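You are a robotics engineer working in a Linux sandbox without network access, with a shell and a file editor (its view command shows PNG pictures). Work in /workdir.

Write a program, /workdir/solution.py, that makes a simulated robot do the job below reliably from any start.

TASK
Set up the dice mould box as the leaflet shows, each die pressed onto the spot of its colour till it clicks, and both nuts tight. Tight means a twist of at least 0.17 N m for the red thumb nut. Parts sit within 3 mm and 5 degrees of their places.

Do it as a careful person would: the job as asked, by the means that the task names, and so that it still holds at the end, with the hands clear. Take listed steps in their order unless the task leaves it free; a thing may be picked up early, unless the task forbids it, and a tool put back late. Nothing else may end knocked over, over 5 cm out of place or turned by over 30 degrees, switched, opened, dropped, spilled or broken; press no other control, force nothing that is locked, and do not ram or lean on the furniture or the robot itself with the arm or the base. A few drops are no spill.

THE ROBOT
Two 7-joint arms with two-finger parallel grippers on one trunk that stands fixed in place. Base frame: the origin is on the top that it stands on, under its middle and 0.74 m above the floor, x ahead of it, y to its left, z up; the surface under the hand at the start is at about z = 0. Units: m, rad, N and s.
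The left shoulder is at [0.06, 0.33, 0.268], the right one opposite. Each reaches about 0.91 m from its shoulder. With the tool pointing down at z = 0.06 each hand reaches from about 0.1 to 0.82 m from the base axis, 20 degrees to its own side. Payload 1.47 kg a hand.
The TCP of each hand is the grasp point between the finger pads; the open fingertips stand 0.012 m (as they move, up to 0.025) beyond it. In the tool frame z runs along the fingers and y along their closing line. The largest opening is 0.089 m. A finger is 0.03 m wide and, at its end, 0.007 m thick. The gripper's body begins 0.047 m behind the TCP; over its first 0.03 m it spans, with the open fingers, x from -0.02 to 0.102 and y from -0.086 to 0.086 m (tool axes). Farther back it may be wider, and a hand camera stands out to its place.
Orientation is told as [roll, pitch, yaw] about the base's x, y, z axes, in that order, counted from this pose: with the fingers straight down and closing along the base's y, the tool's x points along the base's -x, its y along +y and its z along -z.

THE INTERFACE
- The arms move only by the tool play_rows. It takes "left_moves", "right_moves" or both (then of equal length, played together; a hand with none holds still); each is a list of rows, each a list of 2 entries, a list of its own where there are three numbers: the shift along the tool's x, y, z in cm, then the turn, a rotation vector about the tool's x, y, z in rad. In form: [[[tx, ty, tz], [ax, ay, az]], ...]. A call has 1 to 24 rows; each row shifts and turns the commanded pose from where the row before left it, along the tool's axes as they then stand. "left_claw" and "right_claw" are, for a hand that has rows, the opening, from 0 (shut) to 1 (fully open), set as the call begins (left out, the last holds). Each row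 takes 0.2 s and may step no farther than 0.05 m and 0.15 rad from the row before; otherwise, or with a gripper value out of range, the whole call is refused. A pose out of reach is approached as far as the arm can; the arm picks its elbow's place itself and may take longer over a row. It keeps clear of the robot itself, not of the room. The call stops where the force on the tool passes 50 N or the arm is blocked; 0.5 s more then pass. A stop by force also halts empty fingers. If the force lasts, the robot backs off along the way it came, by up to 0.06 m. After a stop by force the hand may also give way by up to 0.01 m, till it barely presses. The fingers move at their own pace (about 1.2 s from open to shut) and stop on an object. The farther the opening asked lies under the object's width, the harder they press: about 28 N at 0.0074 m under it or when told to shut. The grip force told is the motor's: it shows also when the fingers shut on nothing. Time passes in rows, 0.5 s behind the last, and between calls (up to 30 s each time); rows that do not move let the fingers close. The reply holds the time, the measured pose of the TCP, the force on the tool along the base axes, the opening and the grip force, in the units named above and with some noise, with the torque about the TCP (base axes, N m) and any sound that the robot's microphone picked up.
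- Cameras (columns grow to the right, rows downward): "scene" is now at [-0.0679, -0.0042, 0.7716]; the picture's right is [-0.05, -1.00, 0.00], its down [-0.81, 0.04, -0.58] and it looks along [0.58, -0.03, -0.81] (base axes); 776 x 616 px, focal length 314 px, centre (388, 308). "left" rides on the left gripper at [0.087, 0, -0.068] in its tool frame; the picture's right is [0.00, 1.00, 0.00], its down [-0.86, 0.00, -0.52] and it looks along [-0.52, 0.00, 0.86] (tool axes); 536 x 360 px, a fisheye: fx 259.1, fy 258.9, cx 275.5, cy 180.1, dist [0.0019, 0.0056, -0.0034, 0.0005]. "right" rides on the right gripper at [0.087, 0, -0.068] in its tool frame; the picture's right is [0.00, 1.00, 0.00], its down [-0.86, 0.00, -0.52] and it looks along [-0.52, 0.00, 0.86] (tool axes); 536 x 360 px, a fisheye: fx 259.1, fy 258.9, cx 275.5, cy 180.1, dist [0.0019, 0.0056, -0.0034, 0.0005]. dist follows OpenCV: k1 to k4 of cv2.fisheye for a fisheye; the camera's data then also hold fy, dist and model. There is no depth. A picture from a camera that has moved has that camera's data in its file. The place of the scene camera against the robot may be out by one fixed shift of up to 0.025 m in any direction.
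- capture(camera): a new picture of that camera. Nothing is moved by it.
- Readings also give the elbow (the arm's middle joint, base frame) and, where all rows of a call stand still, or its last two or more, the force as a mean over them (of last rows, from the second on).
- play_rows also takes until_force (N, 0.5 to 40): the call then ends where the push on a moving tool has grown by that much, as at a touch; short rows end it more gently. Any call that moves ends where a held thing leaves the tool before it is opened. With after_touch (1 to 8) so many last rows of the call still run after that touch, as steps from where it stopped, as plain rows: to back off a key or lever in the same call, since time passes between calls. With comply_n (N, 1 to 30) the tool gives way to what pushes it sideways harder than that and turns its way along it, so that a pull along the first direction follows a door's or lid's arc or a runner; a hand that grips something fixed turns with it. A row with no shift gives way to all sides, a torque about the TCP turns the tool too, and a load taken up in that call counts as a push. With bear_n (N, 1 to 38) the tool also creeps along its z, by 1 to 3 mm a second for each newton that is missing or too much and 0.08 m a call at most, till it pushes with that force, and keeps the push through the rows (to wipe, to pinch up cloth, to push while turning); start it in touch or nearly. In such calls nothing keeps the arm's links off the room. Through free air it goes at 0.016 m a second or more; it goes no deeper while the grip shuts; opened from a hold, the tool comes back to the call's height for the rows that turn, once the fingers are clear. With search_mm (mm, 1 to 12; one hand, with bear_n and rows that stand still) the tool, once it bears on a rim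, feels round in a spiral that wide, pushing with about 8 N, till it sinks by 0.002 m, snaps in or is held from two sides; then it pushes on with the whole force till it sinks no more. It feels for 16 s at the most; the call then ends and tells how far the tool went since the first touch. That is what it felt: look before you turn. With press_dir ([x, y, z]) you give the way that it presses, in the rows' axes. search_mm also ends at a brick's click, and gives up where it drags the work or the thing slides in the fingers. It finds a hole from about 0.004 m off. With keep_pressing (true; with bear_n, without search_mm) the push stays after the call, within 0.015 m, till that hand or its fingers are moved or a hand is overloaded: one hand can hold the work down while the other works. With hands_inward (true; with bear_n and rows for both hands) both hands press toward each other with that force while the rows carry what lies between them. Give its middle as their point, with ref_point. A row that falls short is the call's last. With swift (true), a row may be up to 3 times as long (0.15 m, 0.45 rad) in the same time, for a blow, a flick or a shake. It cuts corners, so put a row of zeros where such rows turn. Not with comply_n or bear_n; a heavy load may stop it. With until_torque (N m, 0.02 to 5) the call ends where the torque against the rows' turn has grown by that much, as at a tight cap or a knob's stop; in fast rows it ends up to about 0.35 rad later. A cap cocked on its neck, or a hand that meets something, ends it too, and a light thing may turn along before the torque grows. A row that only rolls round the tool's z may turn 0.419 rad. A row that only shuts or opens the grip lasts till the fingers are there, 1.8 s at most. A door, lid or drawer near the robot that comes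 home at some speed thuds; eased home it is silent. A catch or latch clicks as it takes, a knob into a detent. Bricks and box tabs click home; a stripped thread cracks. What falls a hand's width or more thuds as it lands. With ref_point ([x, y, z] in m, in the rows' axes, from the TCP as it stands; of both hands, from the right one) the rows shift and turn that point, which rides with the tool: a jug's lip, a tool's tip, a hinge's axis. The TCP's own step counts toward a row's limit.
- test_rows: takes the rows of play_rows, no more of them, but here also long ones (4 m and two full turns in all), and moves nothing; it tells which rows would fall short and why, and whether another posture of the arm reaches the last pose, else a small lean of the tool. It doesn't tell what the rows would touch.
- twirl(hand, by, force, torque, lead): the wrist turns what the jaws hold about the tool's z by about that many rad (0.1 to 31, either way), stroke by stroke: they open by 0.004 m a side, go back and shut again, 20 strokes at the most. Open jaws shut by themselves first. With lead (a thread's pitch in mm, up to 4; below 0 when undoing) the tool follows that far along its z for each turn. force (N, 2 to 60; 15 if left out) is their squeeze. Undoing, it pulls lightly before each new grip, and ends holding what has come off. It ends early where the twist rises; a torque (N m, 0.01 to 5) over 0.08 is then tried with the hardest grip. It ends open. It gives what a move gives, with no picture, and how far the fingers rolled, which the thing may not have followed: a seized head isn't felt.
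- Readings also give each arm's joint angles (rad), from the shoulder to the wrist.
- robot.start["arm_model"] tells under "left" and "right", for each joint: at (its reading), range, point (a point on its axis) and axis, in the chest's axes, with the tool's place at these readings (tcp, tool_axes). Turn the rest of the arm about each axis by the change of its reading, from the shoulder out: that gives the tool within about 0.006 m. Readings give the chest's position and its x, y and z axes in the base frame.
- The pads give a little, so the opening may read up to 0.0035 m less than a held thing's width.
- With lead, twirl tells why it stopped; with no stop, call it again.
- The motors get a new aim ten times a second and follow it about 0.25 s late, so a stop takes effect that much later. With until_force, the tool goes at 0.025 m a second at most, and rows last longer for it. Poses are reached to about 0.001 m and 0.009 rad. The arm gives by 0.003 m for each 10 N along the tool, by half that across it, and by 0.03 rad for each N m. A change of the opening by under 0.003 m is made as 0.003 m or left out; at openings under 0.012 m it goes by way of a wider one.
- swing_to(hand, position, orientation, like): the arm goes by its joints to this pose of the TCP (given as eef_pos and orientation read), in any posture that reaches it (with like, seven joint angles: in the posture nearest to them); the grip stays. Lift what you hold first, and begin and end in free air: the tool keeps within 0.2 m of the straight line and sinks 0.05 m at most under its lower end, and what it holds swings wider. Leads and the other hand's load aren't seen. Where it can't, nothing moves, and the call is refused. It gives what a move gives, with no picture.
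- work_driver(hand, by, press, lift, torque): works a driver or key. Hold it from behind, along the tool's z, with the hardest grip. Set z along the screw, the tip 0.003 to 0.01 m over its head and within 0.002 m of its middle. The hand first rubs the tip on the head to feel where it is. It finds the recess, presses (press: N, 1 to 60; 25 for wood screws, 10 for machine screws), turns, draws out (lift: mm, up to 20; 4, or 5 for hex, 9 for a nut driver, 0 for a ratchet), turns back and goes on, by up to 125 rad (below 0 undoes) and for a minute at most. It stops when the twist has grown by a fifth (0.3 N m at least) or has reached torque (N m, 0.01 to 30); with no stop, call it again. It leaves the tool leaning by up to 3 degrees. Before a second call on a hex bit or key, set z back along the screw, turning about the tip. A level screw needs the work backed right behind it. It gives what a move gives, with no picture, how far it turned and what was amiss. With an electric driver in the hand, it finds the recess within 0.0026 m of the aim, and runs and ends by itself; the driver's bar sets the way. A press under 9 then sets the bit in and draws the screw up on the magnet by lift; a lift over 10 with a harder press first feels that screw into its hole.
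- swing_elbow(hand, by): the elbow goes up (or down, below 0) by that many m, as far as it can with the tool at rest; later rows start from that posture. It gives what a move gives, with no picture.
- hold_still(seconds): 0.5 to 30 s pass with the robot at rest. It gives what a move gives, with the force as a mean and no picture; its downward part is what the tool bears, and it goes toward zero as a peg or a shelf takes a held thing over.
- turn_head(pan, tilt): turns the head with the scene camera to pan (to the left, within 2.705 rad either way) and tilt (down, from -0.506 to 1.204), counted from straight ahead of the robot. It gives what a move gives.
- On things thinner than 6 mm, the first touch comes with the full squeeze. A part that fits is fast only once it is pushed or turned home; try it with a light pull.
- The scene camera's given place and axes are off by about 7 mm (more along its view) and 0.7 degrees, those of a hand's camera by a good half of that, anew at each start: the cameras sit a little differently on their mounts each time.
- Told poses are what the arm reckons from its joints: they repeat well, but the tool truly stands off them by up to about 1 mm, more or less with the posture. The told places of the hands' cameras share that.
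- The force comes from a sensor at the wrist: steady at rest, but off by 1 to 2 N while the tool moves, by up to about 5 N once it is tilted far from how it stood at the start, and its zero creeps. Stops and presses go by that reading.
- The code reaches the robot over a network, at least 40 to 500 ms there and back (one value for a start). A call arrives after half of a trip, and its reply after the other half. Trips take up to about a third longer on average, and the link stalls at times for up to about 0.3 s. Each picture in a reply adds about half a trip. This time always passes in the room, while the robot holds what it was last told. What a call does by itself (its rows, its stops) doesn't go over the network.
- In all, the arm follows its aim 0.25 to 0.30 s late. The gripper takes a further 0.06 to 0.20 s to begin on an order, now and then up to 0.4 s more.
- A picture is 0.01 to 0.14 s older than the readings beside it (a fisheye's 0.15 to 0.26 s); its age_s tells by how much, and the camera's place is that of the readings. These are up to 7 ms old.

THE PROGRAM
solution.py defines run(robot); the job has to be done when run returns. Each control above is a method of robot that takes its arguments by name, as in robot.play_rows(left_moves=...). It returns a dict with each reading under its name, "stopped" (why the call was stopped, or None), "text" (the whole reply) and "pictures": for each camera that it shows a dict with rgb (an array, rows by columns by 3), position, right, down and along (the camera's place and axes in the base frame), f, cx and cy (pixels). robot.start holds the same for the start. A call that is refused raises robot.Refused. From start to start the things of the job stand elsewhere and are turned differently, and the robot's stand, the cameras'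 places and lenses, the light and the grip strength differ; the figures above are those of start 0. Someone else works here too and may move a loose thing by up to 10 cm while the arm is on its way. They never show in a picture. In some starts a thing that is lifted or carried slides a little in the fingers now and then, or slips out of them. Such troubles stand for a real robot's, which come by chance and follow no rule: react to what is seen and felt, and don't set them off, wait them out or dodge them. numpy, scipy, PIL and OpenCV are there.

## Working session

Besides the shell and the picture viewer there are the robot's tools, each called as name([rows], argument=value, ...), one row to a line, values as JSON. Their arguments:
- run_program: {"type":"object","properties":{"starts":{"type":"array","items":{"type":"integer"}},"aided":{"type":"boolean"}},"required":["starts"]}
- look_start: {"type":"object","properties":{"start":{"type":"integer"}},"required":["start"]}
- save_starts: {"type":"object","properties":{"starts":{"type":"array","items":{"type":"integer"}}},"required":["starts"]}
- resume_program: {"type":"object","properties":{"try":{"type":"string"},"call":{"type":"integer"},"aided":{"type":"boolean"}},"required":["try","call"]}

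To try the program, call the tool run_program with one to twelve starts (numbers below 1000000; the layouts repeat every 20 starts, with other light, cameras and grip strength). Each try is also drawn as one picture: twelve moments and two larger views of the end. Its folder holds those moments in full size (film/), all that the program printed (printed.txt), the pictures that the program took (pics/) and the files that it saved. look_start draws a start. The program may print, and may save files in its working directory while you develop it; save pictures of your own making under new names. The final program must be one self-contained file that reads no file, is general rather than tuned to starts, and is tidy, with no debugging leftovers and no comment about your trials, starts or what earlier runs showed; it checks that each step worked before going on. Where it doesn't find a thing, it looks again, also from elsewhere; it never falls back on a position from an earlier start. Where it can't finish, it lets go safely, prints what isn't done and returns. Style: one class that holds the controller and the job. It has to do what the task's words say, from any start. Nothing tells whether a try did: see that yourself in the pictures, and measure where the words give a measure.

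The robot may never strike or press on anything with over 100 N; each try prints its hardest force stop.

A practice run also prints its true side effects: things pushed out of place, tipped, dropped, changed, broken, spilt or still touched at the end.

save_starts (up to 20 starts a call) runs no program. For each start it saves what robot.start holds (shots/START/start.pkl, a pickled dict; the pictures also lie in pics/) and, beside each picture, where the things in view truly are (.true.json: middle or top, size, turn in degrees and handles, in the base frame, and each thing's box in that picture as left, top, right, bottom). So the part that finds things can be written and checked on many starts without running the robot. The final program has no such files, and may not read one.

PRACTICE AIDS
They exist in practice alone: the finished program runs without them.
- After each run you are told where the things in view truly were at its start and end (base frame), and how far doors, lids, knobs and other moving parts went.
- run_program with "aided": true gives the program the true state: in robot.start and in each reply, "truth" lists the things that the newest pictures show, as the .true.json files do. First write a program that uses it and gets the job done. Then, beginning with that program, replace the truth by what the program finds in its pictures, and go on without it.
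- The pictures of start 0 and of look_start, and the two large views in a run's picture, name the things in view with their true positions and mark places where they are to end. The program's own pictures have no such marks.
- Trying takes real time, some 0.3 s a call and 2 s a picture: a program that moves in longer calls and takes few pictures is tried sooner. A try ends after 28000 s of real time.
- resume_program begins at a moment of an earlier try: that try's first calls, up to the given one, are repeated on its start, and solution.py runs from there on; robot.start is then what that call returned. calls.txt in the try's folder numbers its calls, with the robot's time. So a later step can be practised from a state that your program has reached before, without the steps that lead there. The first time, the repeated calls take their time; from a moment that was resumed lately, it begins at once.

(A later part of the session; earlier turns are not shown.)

```bash
cd /workdir && cat dev/ctl.py
```

```text
class MouldBoxJob:
    """The controller and the job. A step that goes wrong raises RuntimeError and is tried again."""

    def __init__(self, robot):
        self.robot, self.now = robot, robot.start
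        self.arms = {hand: self.describe_arm(hand) for hand in HANDS}
        self.steps = [[Bag(kind=kind, pose=flat_pose(x * MM, y * MM, np.radians(yaw), z * MM),
                           filled=None, tried=False, doubtful=False) for kind, x, y, z, yaw in step] for step in STEPS]
        self.seats = [seat for step in self.steps for seat in step]
        self.base = self.leaflet = self.rack = self.table = self.free_table = None
        self.loose, self.misses, self.postures = [], [], {}
        self.clicks, self.failures, self.tight = 0, 0, False

    def describe_arm(self, hand):
        model = {k: np.array(v, float) for k, v in self.now["arm_model"][hand].items()}
        chest = pose(self.now["chest position"], np.array(self.now["chest axes"]).T)
        return Bag(zero=model["at"], limits=model["range"], points=carry(chest, model["point"]),
                   axes=model["axis"] @ chest[:3, :3].T, tool=chest @ pose(model["tcp"], model["tool_axes"].T),
                   aim=self.tool(hand), opening=FULL_OPEN, load=None, retreat=None, eye=np.zeros(7), gain=None)

    # ------------------------------------------------------------------ readings

    def tool(self, hand):
        rot = Rotation.from_euler("xyz", self.now[hand + "_orientation"]).as_matrix() @ DOWN
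        return pose(self.now[hand + "_eef_pos"], rot)

    def joints(self, hand):
        return np.array(self.now[hand + "_joint angles"])

    def width(self, hand):
        return self.now[hand + "_grip_width"]

    def force(self, hand):
        return np.array(self.now.get(hand + "_mean force", self.now[hand + "_wrist_force"]))

    # ------------------------------------------------------------------ kinematics

    def forward(self, hand, q):
        """Tool pose at these joint angles, with each joint's point and axis."""
        arm = self.arms[hand]
        rot, shift, points, axes = np.eye(3), np.zeros(3), [], []
        for point, axis, angle in zip(arm.points, arm.axes, q - arm.zero):
            points.append(rot @ point + shift)
            axes.append(rot @ axis)
            rot = rot @ turn(axis * angle)
            shift = points[-1] - rot @ point
        return pose(shift, rot) @ arm.tool, np.array(points), np.array(axes)

    def posture(self, hand, target):
        """Joint angles, elbow up, that reach a tool pose with the arm clear of the leaflet; else None."""
        q = self.solved(hand, target)[0]
        return q if q is not None and self.leaflet_gap(hand, target) > 0.06 else None

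    def leaflet_gap(self, hand, target):
        """How far the middle line of an arm that reaches a tool pose stays from the leaflet."""
        if self.leaflet is None:
            return np.inf
        limb = carry(inv(self.leaflet), self.solved(hand, target)[1]) / MM
        return (np.c_[limb, np.ones(len(limb))] @ STAND.faces[0].T).max(1).min() * MM

    def solved(self, hand, target):
        key = hand, (np.round(target, 4) + 0.0).tobytes()
        if key not in self.postures:
            self.postures[key] = self.solve(hand, target)
        return self.postures[key]

    def solve(self, hand, target):
        """Joint angles for a tool pose, with room to spare at each joint, and points along the arm."""
        arm = self.arms[hand]
        wrist = target[:3, 3] - WRIST * target[:3, 2] - arm.points[0]
        if not 0.1 < norm(wrist) < 0.73 or abs(wrist[1] + arm.points[0, 1]) > max(ELBOW_ROOM, abs(target[1, 3]) + 0.02):
            return None, None
        q = np.array([heading(wrist) * np.sign(arm.axes[0, 2]), 0.2, 0, 1.7, 0, 1.3, 0])
        tool, _, axes = self.forward(hand, q)
        twist = tool[:3, :3].T @ target[:3, :3]
        q[6] = np.arctan2(twist[1, 0] - twist[0, 1], twist[0, 0] + twist[1, 1]) * np.sign(axes[6] @ tool[:3, 2])
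        free = [0, 1, 3, 4, 5, 6]
        for _ in range(25):
            tool, points, axes = self.forward(hand, q)
            error = np.r_[target[:3, 3] - tool[:3, 3], 0.3 * cv2.Rodrigues(target[:3, :3] @ tool[:3, :3].T)[0][:, 0]]
            if norm(error) < 3e-4:
                q[6] = wrap(q[6])
                inside = (q > arm.limits[:, 0] + 0.12).all() and (q < arm.limits[:, 1] - 0.12).all()
                forearm, other = np.linspace(points[3], points[5], 8), self.arms[OTHER[hand]].points[0]
                clear = all(norm((limb - foot)[..., :2]).min() > room for limb, foot, room in (
                    (forearm, other, 0.2), (wrist + arm.points[0], other, 0.175), (forearm, MAST, 0.11), (forearm[:1], MAST, 0.15)))
                limb = np.vstack([np.linspace(points[1], points[3], 8)[3:], forearm])
                return q if inside and clear and q[3] > 0.5 and q[5] > 0.15 else None, limb
            jac = np.c_[np.cross(axes, tool[:3, 3] - points), 0.3 * axes][free].T
            step = jac.T @ np.linalg.solve(jac @ jac.T + 1e-4 * np.eye(6), error)
            q[free] += step / max(1, abs(step).max() / 0.5)
        return None, None

    # ------------------------------------------------------------------ clearance

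    def seated(self, but=None):
        """The parts on the base, as (shape, pose) pairs."""
        return [(PARTS[seat.kind].shape, self.base @ seat.filled) for seat in self.seats
                if seat.filled is not None and seat is not but]

    def obstacles(self, but=None):
        """Points on all that a hand must not touch, but for one loose part or seat."""
        things = [(PARTS[thing.kind].shape, thing.pose) for thing in self.loose if thing is not but]
        if self.base is not None:
            things += [(PLATE, self.base), (RODS, self.base)] + self.seated(but)
        if self.leaflet is not None:
            things.append((STAND, self.leaflet))
        if self.rack is not None:
            things.append((RACK, self.rack))
        columns = [(arm.points[0] * [1, 1, 0], 0.07, 0.34) for arm in self.arms.values()] + [(MAST, 0.06, 0.7)]
        return np.vstack([carry(at, shape.cloud) for shape, at in things]
                         + [foot + ring(radius, z) for foot, radius, top in columns for z in np.arange(0, top, 0.02)])

    @staticmethod
    def hand_cloud(opening):
        return np.vstack([grid(*[np.linspace(a, b, int((b - a) / (0.005 if k < 6 else 0.016)) + 2) for a, b in limits.reshape(3, 2)])
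                          for k, limits in enumerate(gripper_boxes(opening))])

    @staticmethod
    def clearance(tool, opening, points, load=None):
        """Room between a hand, with what it carries, and some points or the table."""
        boxes = gripper_boxes(opening)
        if load is not None:
            held = carry(load.hold, PARTS[load.kind].shape.points)
            boxes = np.vstack([boxes, np.c_[held.min(0), held.max(0)].ravel()])
        lowest = tool[2, 3] + np.minimum(boxes[4:, 0::2] * tool[2, :3], boxes[4:, 1::2] * tool[2, :3]).sum(1).min()
        return min(box_gap(boxes, carry(inv(tool), points)), lowest)

    def strain(self, hand, tool, opening, points, room=5 * MM, load=None):
        """How awkward it is for a hand to come to a pose along its fingers; infinite if it cannot."""
        q = self.posture(hand, tool)
        if q is None or self.posture(hand, backed(tool, 0.06)) is None:
            return np.inf
        gap = min(self.clearance(tool, opening, points, load), self.clearance(backed(tool, 0.06), opening, points) - 3 * MM)
        return (0.2 * abs(q[6]) + 3 * max(abs(q[6]) - 2.4, 0) + 4 * max(0.8 - q[3], 0) + 3 * max(0.55 - q[5], 0)
                + 30 * max(0.18 - backed(tool, WRIST)[2, 3], 0) + 40 * max(0.12 - self.leaflet_gap(hand, tool), 0)
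                + 1.5 * max(1 - gap / room, 0) + 2 * max(-gap / MM, 0))

    # ------------------------------------------------------------------ motion

    def call(self, control, **arguments):
        """Works one of the robot's controls and takes its readings; gives the reason if it stopped early."""
        try:
            self.now = getattr(self.robot, control)(**arguments)
        except self.robot.Refused as refusal:
            raise RuntimeError(f"{control} was refused: {refusal}") from None
        self.clicks += any(sound in str(self.now.get("heard")) for sound in ("snap", "click"))
        stop = self.now["stopped"] or ""
        for hand, arm in self.arms.items():
            if "left the tool" in stop and hand + " hand" in stop:
                arm.load = None
        return stop

    def rows(self, hand, poses):
        """The rows that lead a hand through some poses, as an argument for the robot."""
        steps = [inv(a) @ b for a, b in zip([self.arms[hand].aim] + poses, poses)]
        return {hand + "_moves": [[(step[:3, 3] * 100).tolist(), turn_vec(step[:3, :3]).tolist()] for step in steps]}

    def verdict(self, hand, poses):
        """What the robot says of some poses for an arm as it stands now."""
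        try:
            return self.robot.test_rows(**self.rows(hand, poses[::-(len(poses) // 24 + 1)][::-1]))["text"]
        except self.robot.Refused:
            return "fall short"

    def in_reach(self, hand, poses):
        return "fall short" not in self.verdict(hand, poses)

    def barred(self, hand, tool):
        """Whether no posture reaches a pose, even with the other arm out of the way."""
        self.park(OTHER[hand])
        return "no clear posture" in self.verdict(hand, [tool])

    def play(self, hand, poses, opening=None, expect="as was asked", **options):
        """Plays one row for each pose; tells whether they ended early, for a reason with the words expected."""
        arm = self.arms[hand]
        if opening is not None:
            arm.opening = opening
            options[hand + "_claw"] = float(np.clip(opening / FULL_OPEN, 0, 1))
        while poses:
            trail = [arm.aim] + poses[:24]
            stop = self.call("play_rows", **self.rows(hand, poses[:24]), **options)
            shift, angle = apart(self.tool(hand), trail[-1])
            astray = (shift > 2.5 * MM or angle > 0.03) and norm(self.force(hand)) < 3
            arm.aim = self.tool(hand) if stop or astray else trail[-1]
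            if not stop and astray and shift > 0.02:
                stop = "the arm was blocked short of its way"
            if stop and ("left the tool" in stop or expect not in stop):
                if "blocked" in stop:
                    arm.retreat = trail[max(np.argmin([sum(apart(at, arm.aim)) for at in trail]) - 3, 0)]
                raise RuntimeError(stop)
            if stop:
                return True
            poses = (self.line(arm.aim, poses[24]) if astray and poses[24:] else poses[24:25]) + poses[25:]
        return False

    @staticmethod
    def line(start, end, step=0.035):
        """Poses along the straight way, eased at both ends."""
        rot, shift = turn_vec(start[:3, :3].T @ end[:3, :3]), end[:3, 3] - start[:3, 3]
        count = int(np.ceil(1.25 * max(norm(shift) / step, norm(rot) / 0.13, 1e-3)))
        return [pose(start[:3, 3] + s * shift, start[:3, :3] @ turn(s * rot)) for s in eased(count)]

    def move(self, hand, target, step=0.035, **options):
        return self.play(hand, self.line(self.arms[hand].aim, target, step), **options)

    def lift(self, hand, by, step=0.035, **options):
        return self.move(hand, raised(self.arms[hand].aim, by), step, **options)

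    def grip(self, hand, opening):
        self.play(hand, [self.arms[hand].aim], opening)

    def trim(self, hand, target):
        """Nudges the aim till the measured pose is at the target."""
        for within in (0.4 * MM, 0.6 * MM, 0.9 * MM):
            tool, aim = self.tool(hand), self.arms[hand].aim
            off, rot = target[:3, 3] - tool[:3, 3], turn_vec(target[:3, :3] @ tool[:3, :3].T)
            if norm(off * [1, 1, 0.4]) < within and norm(rot) < 0.01:
                break
            self.move(hand, pose(aim[:3, 3] + 0.6 * off, turn(0.6 * rot) @ aim[:3, :3]))

    def swing(self, hand, target):
        """Goes by the joints to a pose in free air, into the usual posture."""
        orientation = Rotation.from_matrix(target[:3, :3] @ DOWN).as_euler("xyz")
        stop = self.call("swing_to", hand=hand, position=target[:3, 3].tolist(),
                         orientation=orientation.tolist(), like=self.posture(hand, target).tolist())
        self.arms[hand].aim = self.tool(hand) if stop else target
        if stop:
            raise RuntimeError(stop)

    def sweep(self, hand, start, end, q0, q1, bulge, step):
        """Poses along a bowed line, turned the way that the joints go from q0 to q1."""
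        ends = [turn_vec(self.forward(hand, q)[0][:3, :3].T @ at[:3, :3]) for q, at in ((q0, start), (q1, end))]

        def at(s):
            rot = self.forward(hand, q0 + s * (q1 - q0))[0][:3, :3] @ turn((1 - s) * ends[0] + s * ends[1])
            return pose(start[:3, 3] + s * (end[:3, 3] - start[:3, 3]) + 4 * s * (1 - s) * bulge, rot)

        probe = [at(s) for s in np.linspace(0, 1, 9)]
        rate = 8 * np.max([apart(a, b) for a, b in zip(probe, probe[1:])], 0)
        return [at(s) for s in eased(int(np.ceil(1.25 * max(rate[0] / step, rate[1] / 0.14, 1e-3))))]

    def limb(self, hand, q):
        """Points along an arm, from the elbow to the TCP."""
        tool, points, _ = self.forward(hand, q)
        return np.vstack([np.linspace(points[3], points[5], 9), np.linspace(points[5], tool[:3, 3], 6)])

    def arm_gap(self, hand, q):
        """How far an arm at these joint angles is from the other one."""
        return norm(self.limb(hand, q)[:, None] - self.limb(OTHER[hand], self.joints(OTHER[hand]))).min()

    def face(self, hand, target):
        """Swings a parked arm round towards a low pose, since rows alone would let its elbow sag aside."""
        arm = self.arms[hand]
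        outward = SIDE[hand] * np.degrees(heading(backed(target, WRIST)[:3, 3] - arm.points[0]))
        if apart(arm.aim, self.station(hand, *PARK))[0] < 0.01 and target[2, 3] < 0.22 and outward < 15:
            arc = [self.station(hand, PARK[0], bearing, 0.36) for bearing in np.linspace(PARK[1], max(outward, -60), 5)]
            if all(q is not None and self.arm_gap(hand, q) > 0.22 for q in (self.posture(hand, at) for at in arc)):
                self.swing(hand, arc[-1])

    def routes(self, hand, target, opening):
        """Ways to a pose, the lowest and straightest first, each with the room that it leaves."""
        arm, other = self.arms[hand], OTHER[hand]
        start, q0, q1 = arm.aim, self.posture(hand, arm.aim), self.posture(hand, target)
        cramped = q0 is None or abs(q0[6] - self.joints(hand)[6]) > 2.5
        q0 = self.joints(hand) if cramped else q0
        points = np.vstack([self.obstacles(), carry(self.tool(other), self.hand_cloud(self.width(other)))])
        least = min(3 * MM, self.clearance(raised(start, 0.1), opening, points, arm.load)) - MM
        across = unit(np.cross(UP, target[:3, 3] - start[:3, 3]))
        heights, bulges = (0.07, 0.1, 0.12, 0.14, 0.17, 0.2, 0.25, 0.33, 0.38), (0, 0.06, -0.06, 0.13, -0.13, 0.22, -0.22)
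        slants = (0, 1)[:1 + (max(start[2, 2], target[2, 2]) > -0.98)]
        for height, bulge, slant in sorted(itertools.product(heights, bulges, slants), key=lambda w: w[0] + 0.6 * abs(w[1]) + 0.12 * w[2]):
            a, b = ((backed if slant else raised)(at, max(height - at[2, 3], 0)) for at in (start, target))
            path = self.sweep(hand, a, b, q0, q1, bulge * across, 0.04 if arm.load else 0.047)
            gap = min(self.clearance(at, opening, points, arm.load) for at in [a] + path)
            easy = (self.posture(hand, at) is not None for at in path[1:-1:2])
            if gap > least and all(itertools.dropwhile(lambda fine: cramped and not fine, easy)):
                yield Bag(gap=gap, poses=self.line(start, a) * int(start[2, 3] < height) + path + self.line(b, target) * int(target[2, 3] < height))

    def travel(self, hand, target, opening=None):
        """Goes to a pose by the lowest way that clears everything and that the arm can follow."""
        if self.posture(hand, target) is None:
            raise RuntimeError("a pose is out of reach")
        if np.dot(apart(self.arms[hand].aim, target), (1, 0.1)) < 4 * MM:
            return self.move(hand, target, opening=opening)
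        self.face(hand, target)
        tight, doubtful = [], []
        for route in self.routes(hand, target, max(self.width(hand), opening or 0)):
            if route.gap < (18 if self.arms[hand].load else 14) * MM:
                tight.append(route)
            elif len(doubtful) < 20 and self.in_reach(hand, route.poses):
                return self.play(hand, route.poses, opening)
            else:
                doubtful.append(route)
        tight.sort(key=lambda route: -route.gap)
        if not tight + doubtful:
            raise RuntimeError("no clear way to go")
        self.play(hand, next((route for route in tight[:20] if self.in_reach(hand, route.poses)), (doubtful + tight)[0]).poses, opening)

    def station(self, hand, radius, outward, z, tilt=0.0):
        """A tool pose by its distance and bearing from the shoulder; tilt leans the camera's view outward."""
        shoulder = flat_pose(*self.arms[hand].points[0, :2], SIDE[hand] * np.radians(outward))
        return shoulder @ pose([radius, 0, z], turn(-LEFT * np.radians(tilt))) @ tool_down([0, 0, 0], np.pi)

    def park(self, hand):
        """Takes a hand out of the other's way and sets its elbow right."""
        target = self.station(hand, *PARK)
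        if apart(self.arms[hand].aim, target)[0] > 0.01:
            self.travel(hand, target)
        if abs(self.joints(hand) - self.posture(hand, target)).max() > 0.45:
            self.swing(hand, target)
```

```bash
cd /workdir && sed -n 185,300p dev/job.py
```

```text
        self.grip(hand, opening)
        self.move(hand, backed(self.arms[hand].aim, back), 0.02)

    def fetch(self, seat):
        """Picks up a part for a seat; gives the hand that holds it. A grasp that fails is avoided later."""
        way = self.choose(seat, self.things(seat.kind), HANDS)
        hand, thing = way.hand, way.thing
        try:
            if "wall" in thing.kind and way.upright and not thing.views:
                sides = [backed(way.tool, 0.06) @ pose(LEFT * side) for side in (0.07, -0.07)]
                side = min(sides, key=lambda view: self.strain(hand, view, way.opening, self.obstacles(), 20 * MM))
                thing.views = [self.alone(self.look_from(hand, side, way.opening), thing.kind, thing)]
            for _ in range(3):
                view = backed(way.tool, 0.05)
                self.travel(hand, view, way.opening)
                self.inspect(hand, thing)
                way = self.choose(seat, [thing], [hand])
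                shift, angle = apart(view, backed(way.tool, 0.05))
                if shift < 10 * MM and angle < 0.4:
                    break
            self.move(hand, backed(way.tool, 0.04), opening=way.opening)
            self.approach(hand, way.tool)
            if np.ptp(carry(thing.pose, PARTS[thing.kind].shape.points)[:, 2]) < 8 * MM:
                self.grip(hand, way.width + 5 * MM)
                self.sink(hand, raised(self.arms[hand].aim, -3 * MM), 2, 0.7 * MM)
            self.take(hand, way)
        except RuntimeError:
            self.misses.append(way.tool)
            self.failures += 1
            raise
        self.loose, self.failures = [other for other in self.loose if other is not thing], 0
        return hand

    def shove(self, wall):
        """Pushes a wall whose edges the fingers cannot get round into a new place; tells whether it did."""
        points, best = self.obstacles(wall), Bag(cost=15)
        for push, hand in itertools.product(self.pushes(wall), HANDS):
            cost = push.cost + max(self.strain(hand, at, 0, points) for at in (push.tool, pose(push.shift) @ push.tool))
            cost += 4 * sum(apart(tool, push.tool)[0] < 0.015 for tool in self.misses)
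            best = Bag(cost=cost, push=push, hand=hand) if cost < best.cost else best
        if best.cost == 15:
            return False
        hand, push = best.hand, best.push
        self.misses.append(push.tool)
        self.park(OTHER[hand])
        self.travel(hand, raised(push.tool, 0.04), 0.0)
        self.approach(hand, push.tool)
        self.sink(hand, raised(self.arms[hand].aim, -6 * MM), 2, 0.7 * MM)
        self.move(hand, pose(push.shift + 0.7 * MM * UP) @ self.arms[hand].aim, 4 * MM, until_force=6)
        self.lift(hand, 0.04)
        return True

    def hand_over(self, giver, meeting):
        """Passes a part to the other hand, which takes it ready for its seat."""
        taker, load = OTHER[giver], self.arms[giver].load
        part = PARTS[load.kind]

        def target():
            return self.tool(giver) @ load.hold @ meeting.flip @ meeting.grip

        self.travel(giver, meeting.offer)
        cams = [self.look(giver)]
        self.refit_load(giver, cams)
        self.travel(taker, backed(target(), 0.06), part.width + 12 * MM)
        self.move(taker, backed(target(), 0.035))
        if not self.refit_load(giver, cams + [self.look(taker)]):
            raise RuntimeError(f"the {load.kind} part sits askew in the fingers")
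        self.move(taker, backed(target(), 0.025))
        self.trim(taker, backed(target(), 0.025))
        self.approach(taker, self.arms[taker].aim @ pose(UP * 0.025))
        self.take(taker, Bag(kind=load.kind, tool=target(), hold=inv(meeting.grip), width=part.width, ready=True, upright=True))
        self.let_go(giver, load.width + 12 * MM)
        self.park(giver)

    def set_down(self, hand):
        """Puts a load on the bare table where both hands reach it; an upright wall or a nut on its rim is tipped over."""
        load = self.arms[hand].load
        part, points = PARTS[load.kind], self.obstacles()
        rot = load.hold[:3, :3].T if load.ready else load.taken[:3, :3]
        tipped = "wall" in load.kind if load.upright else load.kind == "nut"
        if tipped:
            rot = DOWN @ turn(AHEAD * 0.6 if load.upright else LEFT * 1.05 * np.sign(load.hold[0, 2]))
        held = carry(pose(rot=rot) @ load.hold, part.shape.points)
        fingers = carry(pose(rot=rot), self.hand_cloud(load.width))
        middle = (held.min(0) + held.max(0)) / 2
        over = pose([-middle[0], -middle[1], -min(held[:, 2].min(), fingers[:, 2].min())], rot)
        room = norm((held - middle)[:, :2]).max() + 0.05
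        spots = sorted((30 * max(room - self.room_at(x, y), 0) + norm(self.tool(hand)[:2, 3] - (x, y))
                        + sum(12 * max(abs(norm(arm.points[0, :2] - (x, y)) - 0.47) - 0.13, 0) for arm in self.arms.values())
                        + 12 * max(0.28 - x, 0), x, y)
                       for x in np.arange(0.1, 0.75, 0.025) for y in np.arange(-0.5, 0.5, 0.025) if self.room_at(x, y) > room - 0.04)
        options = [(cost, flat_pose(x, y, yaw)) for cost, x, y in spots[:40] for yaw in np.arange(8) * np.pi / 4]
        costs = [cost + self.strain(hand, spot @ over, load.width + 12 * MM, points, 15 * MM)
                 + 100 * max(0.03 - box_gap(np.c_[held.min(0), held.max(0)].reshape(1, 6), carry(inv(spot @ pose(over[:3, 3])), points)), 0)
                 for cost, spot in options]
        if min(costs, default=np.inf) == np.inf:
            raise RuntimeError("there is no room to set a part down")
        spot = options[np.argmin(costs)][1]
        self.travel(hand, raised(spot @ over, 0.02))
        self.sink(hand, raised(spot @ over, -3 * MM), 2.5)
        at = self.tool(hand) @ load.hold
        self.let_go(hand, load.width + 12 * MM)
        if tipped:
            return self.survey(load.kind)
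        rests = min(part.rests, key=lambda rests: min(abs(rests[0].pose[2, 2] - (at @ flip)[2, 2]) for flip in part.flips))
        self.loose.append(Bag(kind=load.kind, pose=at, score=1, rests=rests, views=[]))

    def press(self, hand, most):
        """Pushes straight down, step by step, till a click or the most force; the arm's give is allowed for."""
        arm, clicks, zero, start = self.arms[hand], self.clicks, self.force(hand), self.tool(hand)
        tool, points, axes = self.forward(hand, self.joints(hand))
        jac = np.c_[np.cross(axes, tool[:3, 3] - points), axes]
        give = JOINT_GIVE * jac[:, 2] @ jac + np.r_[TOOL_GIVE * UP, 0, 0, 0]
        for _ in range(10):
            push = self.force(hand) - zero
            if self.clicks > clicks or push[2] > most - 2 or self.tool(hand)[2, 3] < start[2, 3] - 6 * MM:
```

```bash
cd /workdir && cat dev/see.py
```

```text
    # ------------------------------------------------------------------ looking

    def look(self, hand):
        """A picture from a hand, balanced in colour, with the hand itself blanked out."""
        arm = self.arms[hand]
        self.call("hold_still", seconds=0.5)
        data = self.robot.capture(camera=hand)["pictures"][hand]
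        if arm.gain is None:
            rgb = data["rgb"].astype(np.float32) / 255
            hue, sat, val = np.moveaxis(cv2.cvtColor(rgb, cv2.COLOR_RGB2HSV), -1, 0)
            wood = rgb[(hue > 20) & (hue < 65) & (sat > 0.17) & (sat < 0.6) & (val > 0.3)]
            tint = np.median(wood / wood[:, 1:2], 0) if len(wood) > 3000 else WOOD
            arm.gain = np.float32(np.clip(WOOD / tint, 0.9, 1.1) / 255)
        rows, columns = np.indices(data["rgb"].shape[:2])
        clear = (np.hypot(columns - data["cx"], rows - data["cy"]) < 1.02 * data["f"]) & (rows < data["cy"] + 0.43 * data["f"])
        cam = self.mounted(Bag(
            hand=hand, rgb=np.ascontiguousarray(data["rgb"]), gain=arm.gain, masks={}, dist=np.array(data["dist"]),
            told=pose(data["position"], np.array([data["right"], data["down"], data["along"]]).T),
            lens=np.array([data["f"], data["fy"]]), centre=np.array([data["cx"], data["cy"]]),
            tool=self.tool(hand), opening=self.width(hand), frame=np.pad(clear[4:-4, 4:-4], 4)))
        return self.without_fingers(cam)

    def mounted(self, cam, eye=None):
        """The picture with its camera's mount corrected by a shift, a turn and a zoom."""
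        eye = self.arms[cam.hand].eye if eye is None else eye
        return Bag(**{**vars(cam), "pose": cam.told @ pose(eye[:3], turn(eye[3:6])), "focal": cam.lens * (1 + eye[6]), "levels": {}})

    def without_fingers(self, cam):
        corners = np.vstack([box(*finger) for finger in gripper_boxes(cam.opening)[:4]])
        cam.clear = cam.frame.astype(np.float32)
        margin = 1 if self.arms[cam.hand].eye.any() else 22
        return hiding(cam, [(Bag(cloud=corners, patches=np.arange(32).reshape(4, 8)), cam.tool)], margin)

    def look_from(self, hand, view, opening=0.0):
        self.travel(hand, view, opening)
        return self.look(hand)

    def find_leaflet(self, cams):
        """The leaflet is a leaning white sheet with teal pictures, with bare table before it."""
        sheet, pictures, beside = (carry(SHEET, grid(up, across, (0,))) * MM for up, across in (
            ((15, 60, 130, 200, 270), np.linspace(-195, 195, 9)), ((25, 40, 55), np.linspace(-170, 170, 18)), ((15, 60), (-228, 228))))
        before = grid((10,), np.linspace(-190, 190, 12), (0,)) * MM
        probes = [("white", 0.5, sheet), ("table", -1, sheet), ("teal", 1.5, pictures), ("table", 1, before), ("table", 0.4, beside)]
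        found = find_pattern(lambda colour, z: evidence(cams, colour, z), probes, np.radians(np.arange(0, 360, 3)))[0]
        if found.score > 1.2:
            self.leaflet = fit(cams, [LEAFLET], found.pose, (6, 6, 0, 0, 0, 0.03), reaches=(12, 9, 6, 3)).pose

    def find_base(self, cams):
        """The base is told by its pattern of colours, of the spots or of the dice on them, on a white plate."""
        probes = [(seat.kind, 1 / 7, seat.pose[:3, 3] + ring(6 * MM, 0 if seat.filled is None else 26 * MM, 3))
                  for seat in self.seats if seat.kind in SPOTS]
        probes.append(("white", 0.3, grid((-110, 110), (-55, -25, 25, 55), (BASE_TOP,)) * MM))
        found = find_pattern(lambda colour, z: evidence(cams, colour, z), probes, np.radians(np.arange(0, 360, 4)))[0]
        self.base = found.pose if found.score > 0.6 else self.base

    def find_table(self, cams):
        """Maps how far the table reaches and how much bare room there is at each place on it."""
        cams = [hiding(cam, [(LEAFLET, self.leaflet)] * (self.leaflet is not None)) for cam in cams]
        bare = np.min([evidence(cams, "table", z) for z in (0.0, 0.012)], 0) > 0.7
        self.free_table = cv2.distanceTransform(np.pad(bare[1:-1, 1:-1], 1).astype(np.uint8), cv2.DIST_L2, 5) * CELL
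        places = np.argwhere(self.free_table > 0.015)[:, ::-1]
        self.table = cv2.dilate(paint(np.zeros(bare.shape, np.float32), places, [slice(None)] * (len(places) > 0)), np.ones((9, 9)))
        for x, y, _ in [MAST] + [arm.points[0] for arm in self.arms.values()]:
            self.table *= np.hypot(MAP_X[:, None] - x, MAP_Y - y) > 0.075

    def find_rack(self, cams):
        """The rack is a white slab with the walls that are still needed in its slots."""
        cams = [hiding(cam, [(PLATE, self.base)] + [(LEAFLET, self.leaflet)] * (self.leaflet is not None)) for cam in cams]
        probes = [("white", 1, grid(np.linspace(-127, 127, 7), (-38, 0, 38), (14,)) * MM),
                  ("white", -0.4, grid(np.linspace(-120, 120, 7), (-54, 54), (14,)) * MM),
                  ("white", -0.2, grid((-143, 143), (-30, 0, 30), (14,)) * MM),
                  ("glass", -0.5, grid((28, 37), (-28, 28), (24, 42)) * MM)]
        for kind, slots in SLOTS.items():
            along = grid(np.linspace(-0.9, 0.9, 9) * PARTS[kind].shape.points[:, 0].max(), (0,), (24 * MM, 42 * MM))
            probes.append(("glass", 0.5 if self.needed(kind) else -0.3, np.vstack([carry(slot, along) for slot in slots])))
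        found = find_pattern(lambda colour, z: evidence(cams, colour, z) * self.table, probes, np.radians(np.arange(0, 360, 2)))[0]
        if found.score > 0.6:
            near = self.closest(cams, carry(found.pose, RACK.points))
            self.rack = fit(near, [RACK], found.pose, (4, 4, 0, 0, 0, 0.03), reaches=(9, 6, 3, 2)).pose

    def views_of(self, hand, point, wanted):
        """Reachable, clear camera poses at a point, for each wanted (yaw, height, offset, tilt)."""
        toward = (point - self.arms[hand].points[0]) * [1, 1, 0]
        points = self.obstacles()
        for yaw, height, offset, tilt in wanted:
            view = tool_down(point + UP * height, heading(toward) + np.pi + yaw) @ pose([*offset, 0], turn([*tilt, 0]))
            for short, higher in sorted(itertools.product(np.arange(0, 0.13, 0.02), np.arange(0, 0.1, 0.03)), key=sum):
                at = pose(UP * higher - unit(toward) * short) @ view
                if self.posture(hand, at) is not None and self.clearance(at, 0.03, points) > 0.02:
                    yield at
                    break

    def calibrate(self, hand, far):
        """Finds the camera's true mount, and the base, from near views of the spots and some far ones."""
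        wanted = [(0, 0.2, (0, 0), (0, 0)), (-0.8, 0.15, (-0.03, 0.03), (0.25, 0)), (-1.7, 0.13, (-0.02, -0.02), (0, 0)),
                  (0, 0.12, (-0.03, 0), (0, 0.25)), (0.8, 0.15, (-0.03, -0.03), (-0.25, 0)), (1.7, 0.13, (-0.02, 0.02), (0, 0))]
        near = [self.look_from(hand, view, 0.06) for view in self.views_of(hand, self.base[:3, 3], wanted)]
        spots, cams, views = list(SPOT_SHAPES.values()), [], []
        for cam in near + [cam for cam in far if cam.hand == hand]:
            shift = np.median([slide(cam, spot, self.base, 30)[1] for spot in spots], 0)
            found = fit([cam], spots, pose(shift) @ self.base, (8, 8, 8, 0.02, 0.02, 0.08), reaches=(9, 6, 4, 3, 2))
            if found.score > 0.5 and found.seen > 0.4:
                cams.append(cam)
                views.append(Bag(**{key: np.vstack([getattr(p, key) for p in found.pairs]) for key in ("place", "normal", "edge")}))
        if len(cams) < 4:
            raise RuntimeError("the spots of the base cannot be seen well")

        def base(x):
            return self.base @ flat_pose(x[7], x[8], x[9], x[10])

        def residual(x):
            sways = [pose(s[:3]) @ turned_about(cam.tool[:3, 3], turn(s[3:])) for cam, s in zip(cams, x[11:].reshape(-1, 6))]
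            return np.concatenate([misfit(self.mounted(cam, x[:7]), s @ base(x), v) for cam, v, s in zip(cams, views, sways)])

        spread = np.r_[[0.01] * 3, [0.02] * 3, 0.005, 0.03, 0.03, 0.1, 0.4 * MM, ([0.4 * MM] * 3 + [0.002] * 3) * len(cams)]
        x = np.zeros(len(spread))
        for scale in (20, 5, 1.5, 0.8):
            x = settle(residual, x, spread, scale)
        self.arms[hand].eye = x[:7]
        self.base = base(x * (np.arange(len(x)) != 10))
        return near

    def probes_of(self, rest):
        """Points in and round a resting part, to look for it in the maps."""
        skin = carry(rest.pose, rest.look.points)
        levels = np.arange(0.006, 0.07, 0.006)
        levels = levels[(levels > skin[:, 2].min()) & (levels < skin[:, 2].max())]
        levels = levels if len(levels) else [skin[:, 2].mean()]
        points = grid(*[np.arange(-n, n + 1) * 2 * MM for n in (abs(skin[:, :2]).max(0) / 2 / MM).astype(int) + 7], levels)
        local = np.c_[carry(inv(rest.pose), points) / MM, np.ones(len(points))]
        depth = np.min([(local @ faces.T).max(1) for faces in rest.look.faces], 0)
        inside, outside = points[depth < max(depth.min() + 0.1, -1.5)], points[(depth > 6) & (depth < 11)]
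        choose = np.random.default_rng(0).permutation
        ends = outside[abs(outside[:, 1]) <= abs(inside[:, 1]).max()]
        return [(rest.look.colour, weight, choose(some)[:40]) for weight, some in ((1, inside), (-0.6, outside), (-0.4, ends))]

    def fit_resting(self, cams, kind, rests, near, yaws, reach, count):
        """The best fit of a part that rests near a place; so many ways of lying are tried with either end ahead."""
        tries = []
        for rest, yaw in itertools.product(rests, yaws):
            spot = near @ flat_pose(0, 0, yaw)
            slid = [slide(cam, rest.look, spot @ rest.pose, reach) for cam in cams]
            tries.append(Bag(score=sum(score for score, _ in slid), rest=rest, yaw=yaw,
                             spot=pose(np.median([shift for _, shift in slid], 0)) @ spot))
        tries.sort(key=lambda t: -t.score)
        fits = []
        for sign in (1, -1):
            for t in [t for t in tries if sign * np.cos(t.yaw - tries[0].yaw) > 0][:count]:
                axes = pose(carry(t.spot @ t.rest.pose, PARTS[kind].middle), t.spot[:3, :3])
                found = fit(cams, [t.rest.look], t.spot @ t.rest.pose, t.rest.spread, axes, (5, 3, 2, 2))
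                fits.append(Bag(kind=kind, pose=found.pose, score=found.score, rests=rests, views=[]))
        return max(fits, key=lambda f: f.score)

    @staticmethod
    def closest(cams, points, count=3):
        """The pictures that show some points best."""
        def worth(cam):
            return sample(cam.clear, project(cam, points)).mean() ** 2 / norm(points.mean(0) - cam.pose[:3, 3])
        return sorted(cams, key=worth, reverse=True)[:count]

    def needed(self, kind):
        return sum(seat.kind == kind and seat.filled is None for seat in self.seats)

    def candidates(self, kind, rests, level):
        """Places where a part may rest in a certain way. Upright walls stand in the rack; all else is clear of it."""
        if kind in SLOTS and rests is PARTS[kind].rests[0]:
            return [Bag(score=0.6, pose=self.rack @ slot) for slot in SLOTS[kind] if self.rack is not None]
        slabs = [(inv(at), shape.points[:, :2].max(0) - 6 * MM) for shape, at in ((PLATE, self.base), (RACK, self.rack)) if at is not None]
        peaks = find_pattern(level, self.probes_of(rests[0]), rests[0].yaws, self.needed(kind) + 2)
        return [peak for peak in peaks if peak.score > 0.15 and all(
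            (abs(carry(into @ peak.pose @ rests[0].pose, PARTS[kind].shape.cloud)[:, :2]) < half).all(1).mean() < 0.15 for into, half in slabs)]

    def take_stock(self, cams):
        """Finds the loose parts in some pictures."""
        fixed = [(LEAFLET, self.leaflet)] * (self.leaflet is not None)
        fixed += self.seated() + [(shape, self.base) for shape in SPOT_SHAPES.values()]
        views, self.loose = [hiding(cam, fixed, 3) for cam in cams], []
        for kind, part in PARTS.items():
            maps, found, mine = {}, [], []

            def level(colour, z):
                return maps[z] if z in maps else maps.setdefault(z, evidence(views, colour, z) * self.table)

            for rests in part.rests if self.needed(kind) else ():
                for peak in self.candidates(kind, rests, level):
                    near = self.closest(views, carry(peak.pose @ rests[0].pose, rests[0].look.points))
                    thing = self.fit_resting(near, kind, rests, peak.pose, (0, np.pi)[:1 + (len(rests) > 1)], 2, 3)
                    found.append(Bag(**vars(thing), peak=peak.score))
            for thing in sorted(found, key=lambda t: -t.score - 0.5 * t.peak):
                cloud = carry(thing.pose, part.shape.cloud)
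                bounds = np.c_[part.shape.points.min(0), part.shape.points.max(0)].reshape(1, 6)
                wanted = len(mine) < self.needed(kind) + (thing.score > 0.4 and kind not in SLOTS)
                if wanted and all(box_gap(bounds, carry(inv(t.pose), cloud)) > 0 for t in mine):
                    mine.append(thing)
            self.loose += mine
            views = [hiding(cam, [(part.shape, t.pose) for t in mine if t.score > 0.3], 1) for cam in views]

    def tour(self, stations):
        """Pictures of the table from both hands."""
        cams = []
        for hand in HANDS:
            self.park(OTHER[hand])
            for view in (self.station(hand, *station) for station in stations):
                if self.posture(hand, view) is not None:
                    cams.append(self.look_from(hand, view))
            self.park(hand)
        return cams

    def fit_base(self, cams, spread):
        """The base's pose by what shows of it; None if it is not seen where it was thought to be."""
        frame = next(seat for seat in self.seats if seat.kind == "frame")
        covers = self.seated(frame) + [(PARTS[arm.load.kind].shape, self.tool(hand) @ arm.load.hold)
                                       for hand, arm in self.arms.items() if arm.load]
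        if frame.filled is None:
            marks, at = [PLATE, *SPOT_SHAPES.values()], np.eye(4)
        else:
            marks, at, covers = [PARTS["frame"].shape], frame.filled, [c for c in covers if c[0].colour == "red"]
        found = fit([hiding(cam, covers) for cam in cams], marks, self.base @ at, spread, reaches=(9, 6, 3, 2))
        if found.visible < 20:
            return self.base
        return found.pose @ inv(at) if found.agree > 0.33 * found.visible else None

    def refit_base(self, cams, spread=2.0):
        found = self.fit_base(cams, (spread, spread, 0, 0, 0, spread / 100))
        self.base = self.base if found is None else found
        return found is not None

    def frame_is_on(self, cams):
        """Whether the frame lies level on the posts; in that place it can only do so with the rods in its holes."""
        seat = next(seat for seat in self.seats if seat.kind == "frame")
        found = fit(cams, [PARTS["frame"].shape], self.base @ seat.pose, (4, 4, 2, 0.03, 0.03, 0.04), reaches=(12, 9, 6, 3, 2))
        return found.score > 0.3 and (abs(found.x) < (8 * MM, 8 * MM, 3 * MM, 0.04, 0.04, 0.08)).all()

    def check_posts(self, cams):
        """Frees the seats of posts whose tops no longer show there."""
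        for seat in self.seats:
            if seat.kind == "post" and seat.filled is not None and self.needed("frame"):
                top = carry(self.base @ seat.pose, grid((-4, 0, 4), (-4, 0, 4), (54,)) * MM)
                views = [(cam, project(cam, top)) for cam in self.closest(cams, top, 7)]
                dark = [sample(colour_mask(cam, "dark") + colour_mask(cam, "teal") * (not self.needed("short wall")), at).mean()
                        for cam, at in views if sample(cam.clear, at).min() > 0.99]
                if sum(share < 0.5 for share in dark) > 1:
                    seat.filled = None

    def fit_anyhow(self, cams, kind, place):
        """The best fit of a part in any pose near a place; lying on the table or on the base comes first."""
        part = PARTS[kind]
        resting_poses = [self.fit_resting(cams, kind, rests, flat_pose(*place[:2], 0, floor * MM), rests[0].yaws[::2], 14, 2).pose
                         for rests in part.rests for floor in (0, BASE_TOP)]
        fits = []
        for guesses, shift, tilt, worth in ((resting_poses, 1.5, 0.08, 1.15), (guess_anyhow(cams, part.shape, place), 3, 0.2, 1)):
            for guess in guesses:
                found = fit(cams, [part.shape], guess, (3, 3, shift, tilt, tilt, 0.2), pose(carry(guess, part.middle)), (6, 4, 3, 2))
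                fits.append(Bag(**vars(found), worth=worth * found.agree * found.score))
        return max(fits, key=lambda found: found.worth)

    def hunt(self, kind, cams):
        """Looks closely for a part that lies askew or on top of something; tells whether it found one."""
        part = PARTS[kind]
        shape, blur = part.shape, min(norm(part.shape.points - part.middle).max() / 3, 0.015) / CELL
        views = [self.alone(hiding(cam, [(LEAFLET, self.leaflet)] * (self.leaflet is not None)), kind) for cam in cams]
        levels = np.arange(0.006, 0.08, 0.012)
        maps = np.array([cv2.GaussianBlur(evidence(views, shape.colour, z), (0, 0), blur) for z in levels])
        maps *= self.table
        for _ in range(3):
            k, i, j = np.unravel_index(maps.argmax(), maps.shape)
            place = np.array([MAP_X[i], MAP_Y[j], levels[k]])
            if maps[k, i, j] < 0.1:
                break
            maps[:, max(i - 8, 0):i + 9, max(j - 8, 0):j + 9] = 0
            hand = min(HANDS, key=lambda hand: abs(norm(place[:2] - self.arms[hand].points[0, :2]) - 0.4))
            wanted = [(yaw, 0.14, (0.02, side), (0, 0)) for yaw, side in ((0, 0), (-1.7, 0.03), (1.7, -0.03))]
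            near = [self.look_from(hand, view, 0.06) for view in self.views_of(hand, place, wanted)]
            self.park(hand)
            near = [self.unsure_behind(cam, kind) for cam in near + self.closest(cams, place[None], 4 - len(near))]
            found = self.fit_anyhow(near, kind, place)
            if found.score > 0.3:
                self.loose.append(Bag(kind=kind, pose=found.pose, score=found.score, rests=None, views=near))
                return True
        return False

    def survey(self, kind, cams=None, wary=False):
        """Finds the base and the loose parts afresh. Parts of a kind that do not show are hunted and looked
        for from elsewhere; wary: what seems to lie flat on the table is not trusted either."""
        cams = cams or self.tour(STATIONS)
        for stations in (MORE_STATIONS, None):
            self.find_leaflet(cams)
            if not self.refit_base(self.closest(cams, carry(self.base, PLATE.points)), 4):
                self.find_base(cams)
                self.refit_base(self.closest(cams, carry(self.base, PLATE.points)), 6)
            seat = self.next_seat()
            if seat and seat.kind == "frame" and self.frame_is_on(self.closest(cams, carry(self.base, PLATE.points))):
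                seat.filled, kind = seat.pose, "nut"
            self.check_posts(cams)
            self.find_table(cams)
            self.find_rack(cams)
            self.take_stock(cams)
            kind = "post" if self.needed("post") and "wall" in kind else kind
            ranked = sorted(self.things(kind), key=lambda thing: thing.score)
            self.loose = [thing for thing in self.loose if thing.kind != kind] + ranked[wary:]
            if len(self.things(kind)) >= self.needed(kind) or self.hunt(kind, cams):
                break
            self.loose += ranked[:wary]
            if stations is None or self.things(kind):
                break
            cams = cams + self.tour(stations)

    def things(self, kind):
        return [thing for thing in self.loose if thing.kind == kind and thing.score > 0.2]

    def alone(self, cam, kind, but=None):
        """The picture without the things that might be taken for a part of a kind; red and pink can then be told more loosely."""
        colour = PARTS[kind].shape.colour
        known = [(PARTS[t.kind].shape, t.pose) for t in self.loose if t is not but and t.score > 0.2]
        known += self.seated(but) + [(spot, self.base) for spot in SPOT_SHAPES.values()]
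        cam = hiding(cam, [(shape, at) for shape, at in known if shape.colour in (colour, *ALIKE.get(colour, ()))])
        cam.masks = {**cam.masks, "red": colour_mask(cam, "pale red") > 0, "pink": colour_mask(cam, "warm pink") > 0}
        return cam

    def unsure_behind(self, cam, kind, thing=None):
        """The picture without all known things, but for where the colour of a part shows before them."""
        others = [(PARTS[t.kind].shape, t.pose) for t in self.loose if t is not thing and t.score > 0.2] + self.seated()
        cam = self.alone(cam, kind, thing)
        return Bag(**{**vars(cam), "clear": np.maximum(hiding(cam, others, 1).clear, cam.clear * colour_mask(cam, PARTS[kind].shape.colour))})

    def inspect(self, hand, thing):
        """Finds a loose part's pose anew from close by."""
        part = PARTS[thing.kind]
        cams, middle = thing.views + [self.alone(self.look(hand), thing.kind, thing)], carry(thing.pose, part.middle)
        if thing.rests:
            found = Bag(score=-1)
            for rests in sorted(part.rests, key=lambda rests: rests is not thing.rests):
                if found.score < 0.65:
                    tried = self.fit_resting(cams, thing.kind, rests, pose(middle * [1, 1, 0]), rests[0].yaws, 12, 4 + len(rests))
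                    found = tried if tried.score > found.score + 0.08 else found
            thing.rests = found.rests
            if cams[1:] and found.score < 0.6:
                leaning = fit(cams, [thing.rests[0].look], found.pose, (3, 3, 1, 0.1, 0.1, 0.1), pose(middle), (6, 4, 3, 2))
                found = leaning if leaning.score > found.score + 0.08 else found
        else:
            found = fit(cams, [part.shape], thing.pose, (2, 2, 2, 0.1, 0.1, 0.1), pose(middle))
        thing.pose, thing.score = found.pose, found.score
        if thing.score < (0.35 if thing.rests else 0.25):
            raise RuntimeError(f"the {thing.kind} part is not where it was")

    def side_view(self, hand):
        """A picture of a hand's load over the base, taken from the side by the other hand, in a list; or none."""
        other, load, tool = OTHER[hand], self.arms[hand].load, self.tool(hand)
        middle, points = carry(tool @ load.hold, PARTS[load.kind].middle), self.obstacles()
        best = Bag(cost=9)
        for bearing, distance, yaw in itertools.product(np.arange(24) * np.pi / 12, (0.24, 0.3, 0.38), (-0.9, -0.45, 0, 0.45, 0.9)):
            ray = turn(UP * bearing) @ [0.82, 0, 0.57]
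            rot = turn(UP * bearing) @ turn(LEFT * 0.45) @ turn(UP * (np.pi + yaw)) @ DOWN
            view = pose(middle + distance * ray - rot @ CAMERA, rot)
            facing = -ray @ tool[:3, 0] if load.kind == "nut" else abs(ray @ tool[:3, 1])
            cost = 8 * (0.82 - facing) + 8 * distance + 0.7 * abs(yaw)
            if cost < best.cost and self.posture(other, view) is not None:
                gap = self.arm_gap(other, self.posture(other, view))
                cost += self.strain(other, view, 0.06, points, 25 * MM) + 100 * max(0.2 - gap, 0)
                best = Bag(cost=cost, view=view) if cost < best.cost and gap > 0.16 else best
        if best.cost == 9:
            return []
        cam = self.look_from(other, best.view, 0.06)
        self.park(other)
        corners = np.vstack([box(*piece) for piece in gripper_boxes(self.width(hand))[:-1]])
        cam = hiding(cam, [(Bag(cloud=corners, patches=np.arange(len(corners)).reshape(-1, 8)), tool)])
        seen = self.fit_base([cam], (1.5, 1.5, 1.5, 0.003, 0.003, 0.003))
        return [cam if seen is None else Bag(**{**vars(cam), "pose": self.base @ inv(seen) @ cam.pose})]

    def refit_load(self, hand, cams):
        """Finds how a part sits in the fingers; tells whether that is sure. One picture cannot show how a small part slid."""
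        load, tool = self.arms[hand].load, self.tool(hand)
        if self.width(hand) < 0.6 * load.width:
            self.arms[hand].load = None
            raise RuntimeError(f"the {load.kind} part has slipped out")
        across, tilt, pitch = (0.7, 0.04, 0.04) if load.kind in SPOTS else (0.2, 0.004, 0.01)
        cams, axes = [self.alone(cam, load.kind) for cam in cams], tool @ pose(UP * 0.017)

        def fitted(x, z, pitch, reaches, drop=0.0):
            return fit(cams, [PARTS[load.kind].shape], raised(tool @ load.hold, -drop), (x, across, z, tilt, pitch, tilt), axes, reaches)

        depth_shows = cams[1:] or load.kind == "frame"
        found = fitted(1.5, 1.5 if depth_shows else 0.1, pitch, (6, 3, 2))
        if not depth_shows and (found.score < 0.3 or abs(found.x[0]) > 2.2 * MM):
            return False
        if depth_shows:
            slid = max((fitted(4, 5, 0.2, (12, 8, 5, 3, 2), drop) for drop in (0, 8 * MM)), key=lambda slid: slid.score)
            found = slid if slid.score > max(found.score + 0.08, 0.33) else found
        if found.score > 0.25:
            load.hold = inv(tool) @ found.pose
        return found.score > 0.25

    def die_is_on(self, hand, seat):
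        """Whether a die that was let go is seen standing on the middle of its spot."""
        rests, spot = PARTS[seat.kind].rests[1], self.base @ seat.pose
        found = self.fit_resting([self.alone(self.look(hand), seat.kind)], seat.kind, rests, spot, rests[0].yaws, 3, 4)
        return found.score > 0.45 and apart(found.pose, spot)[0] < 4 * MM
```

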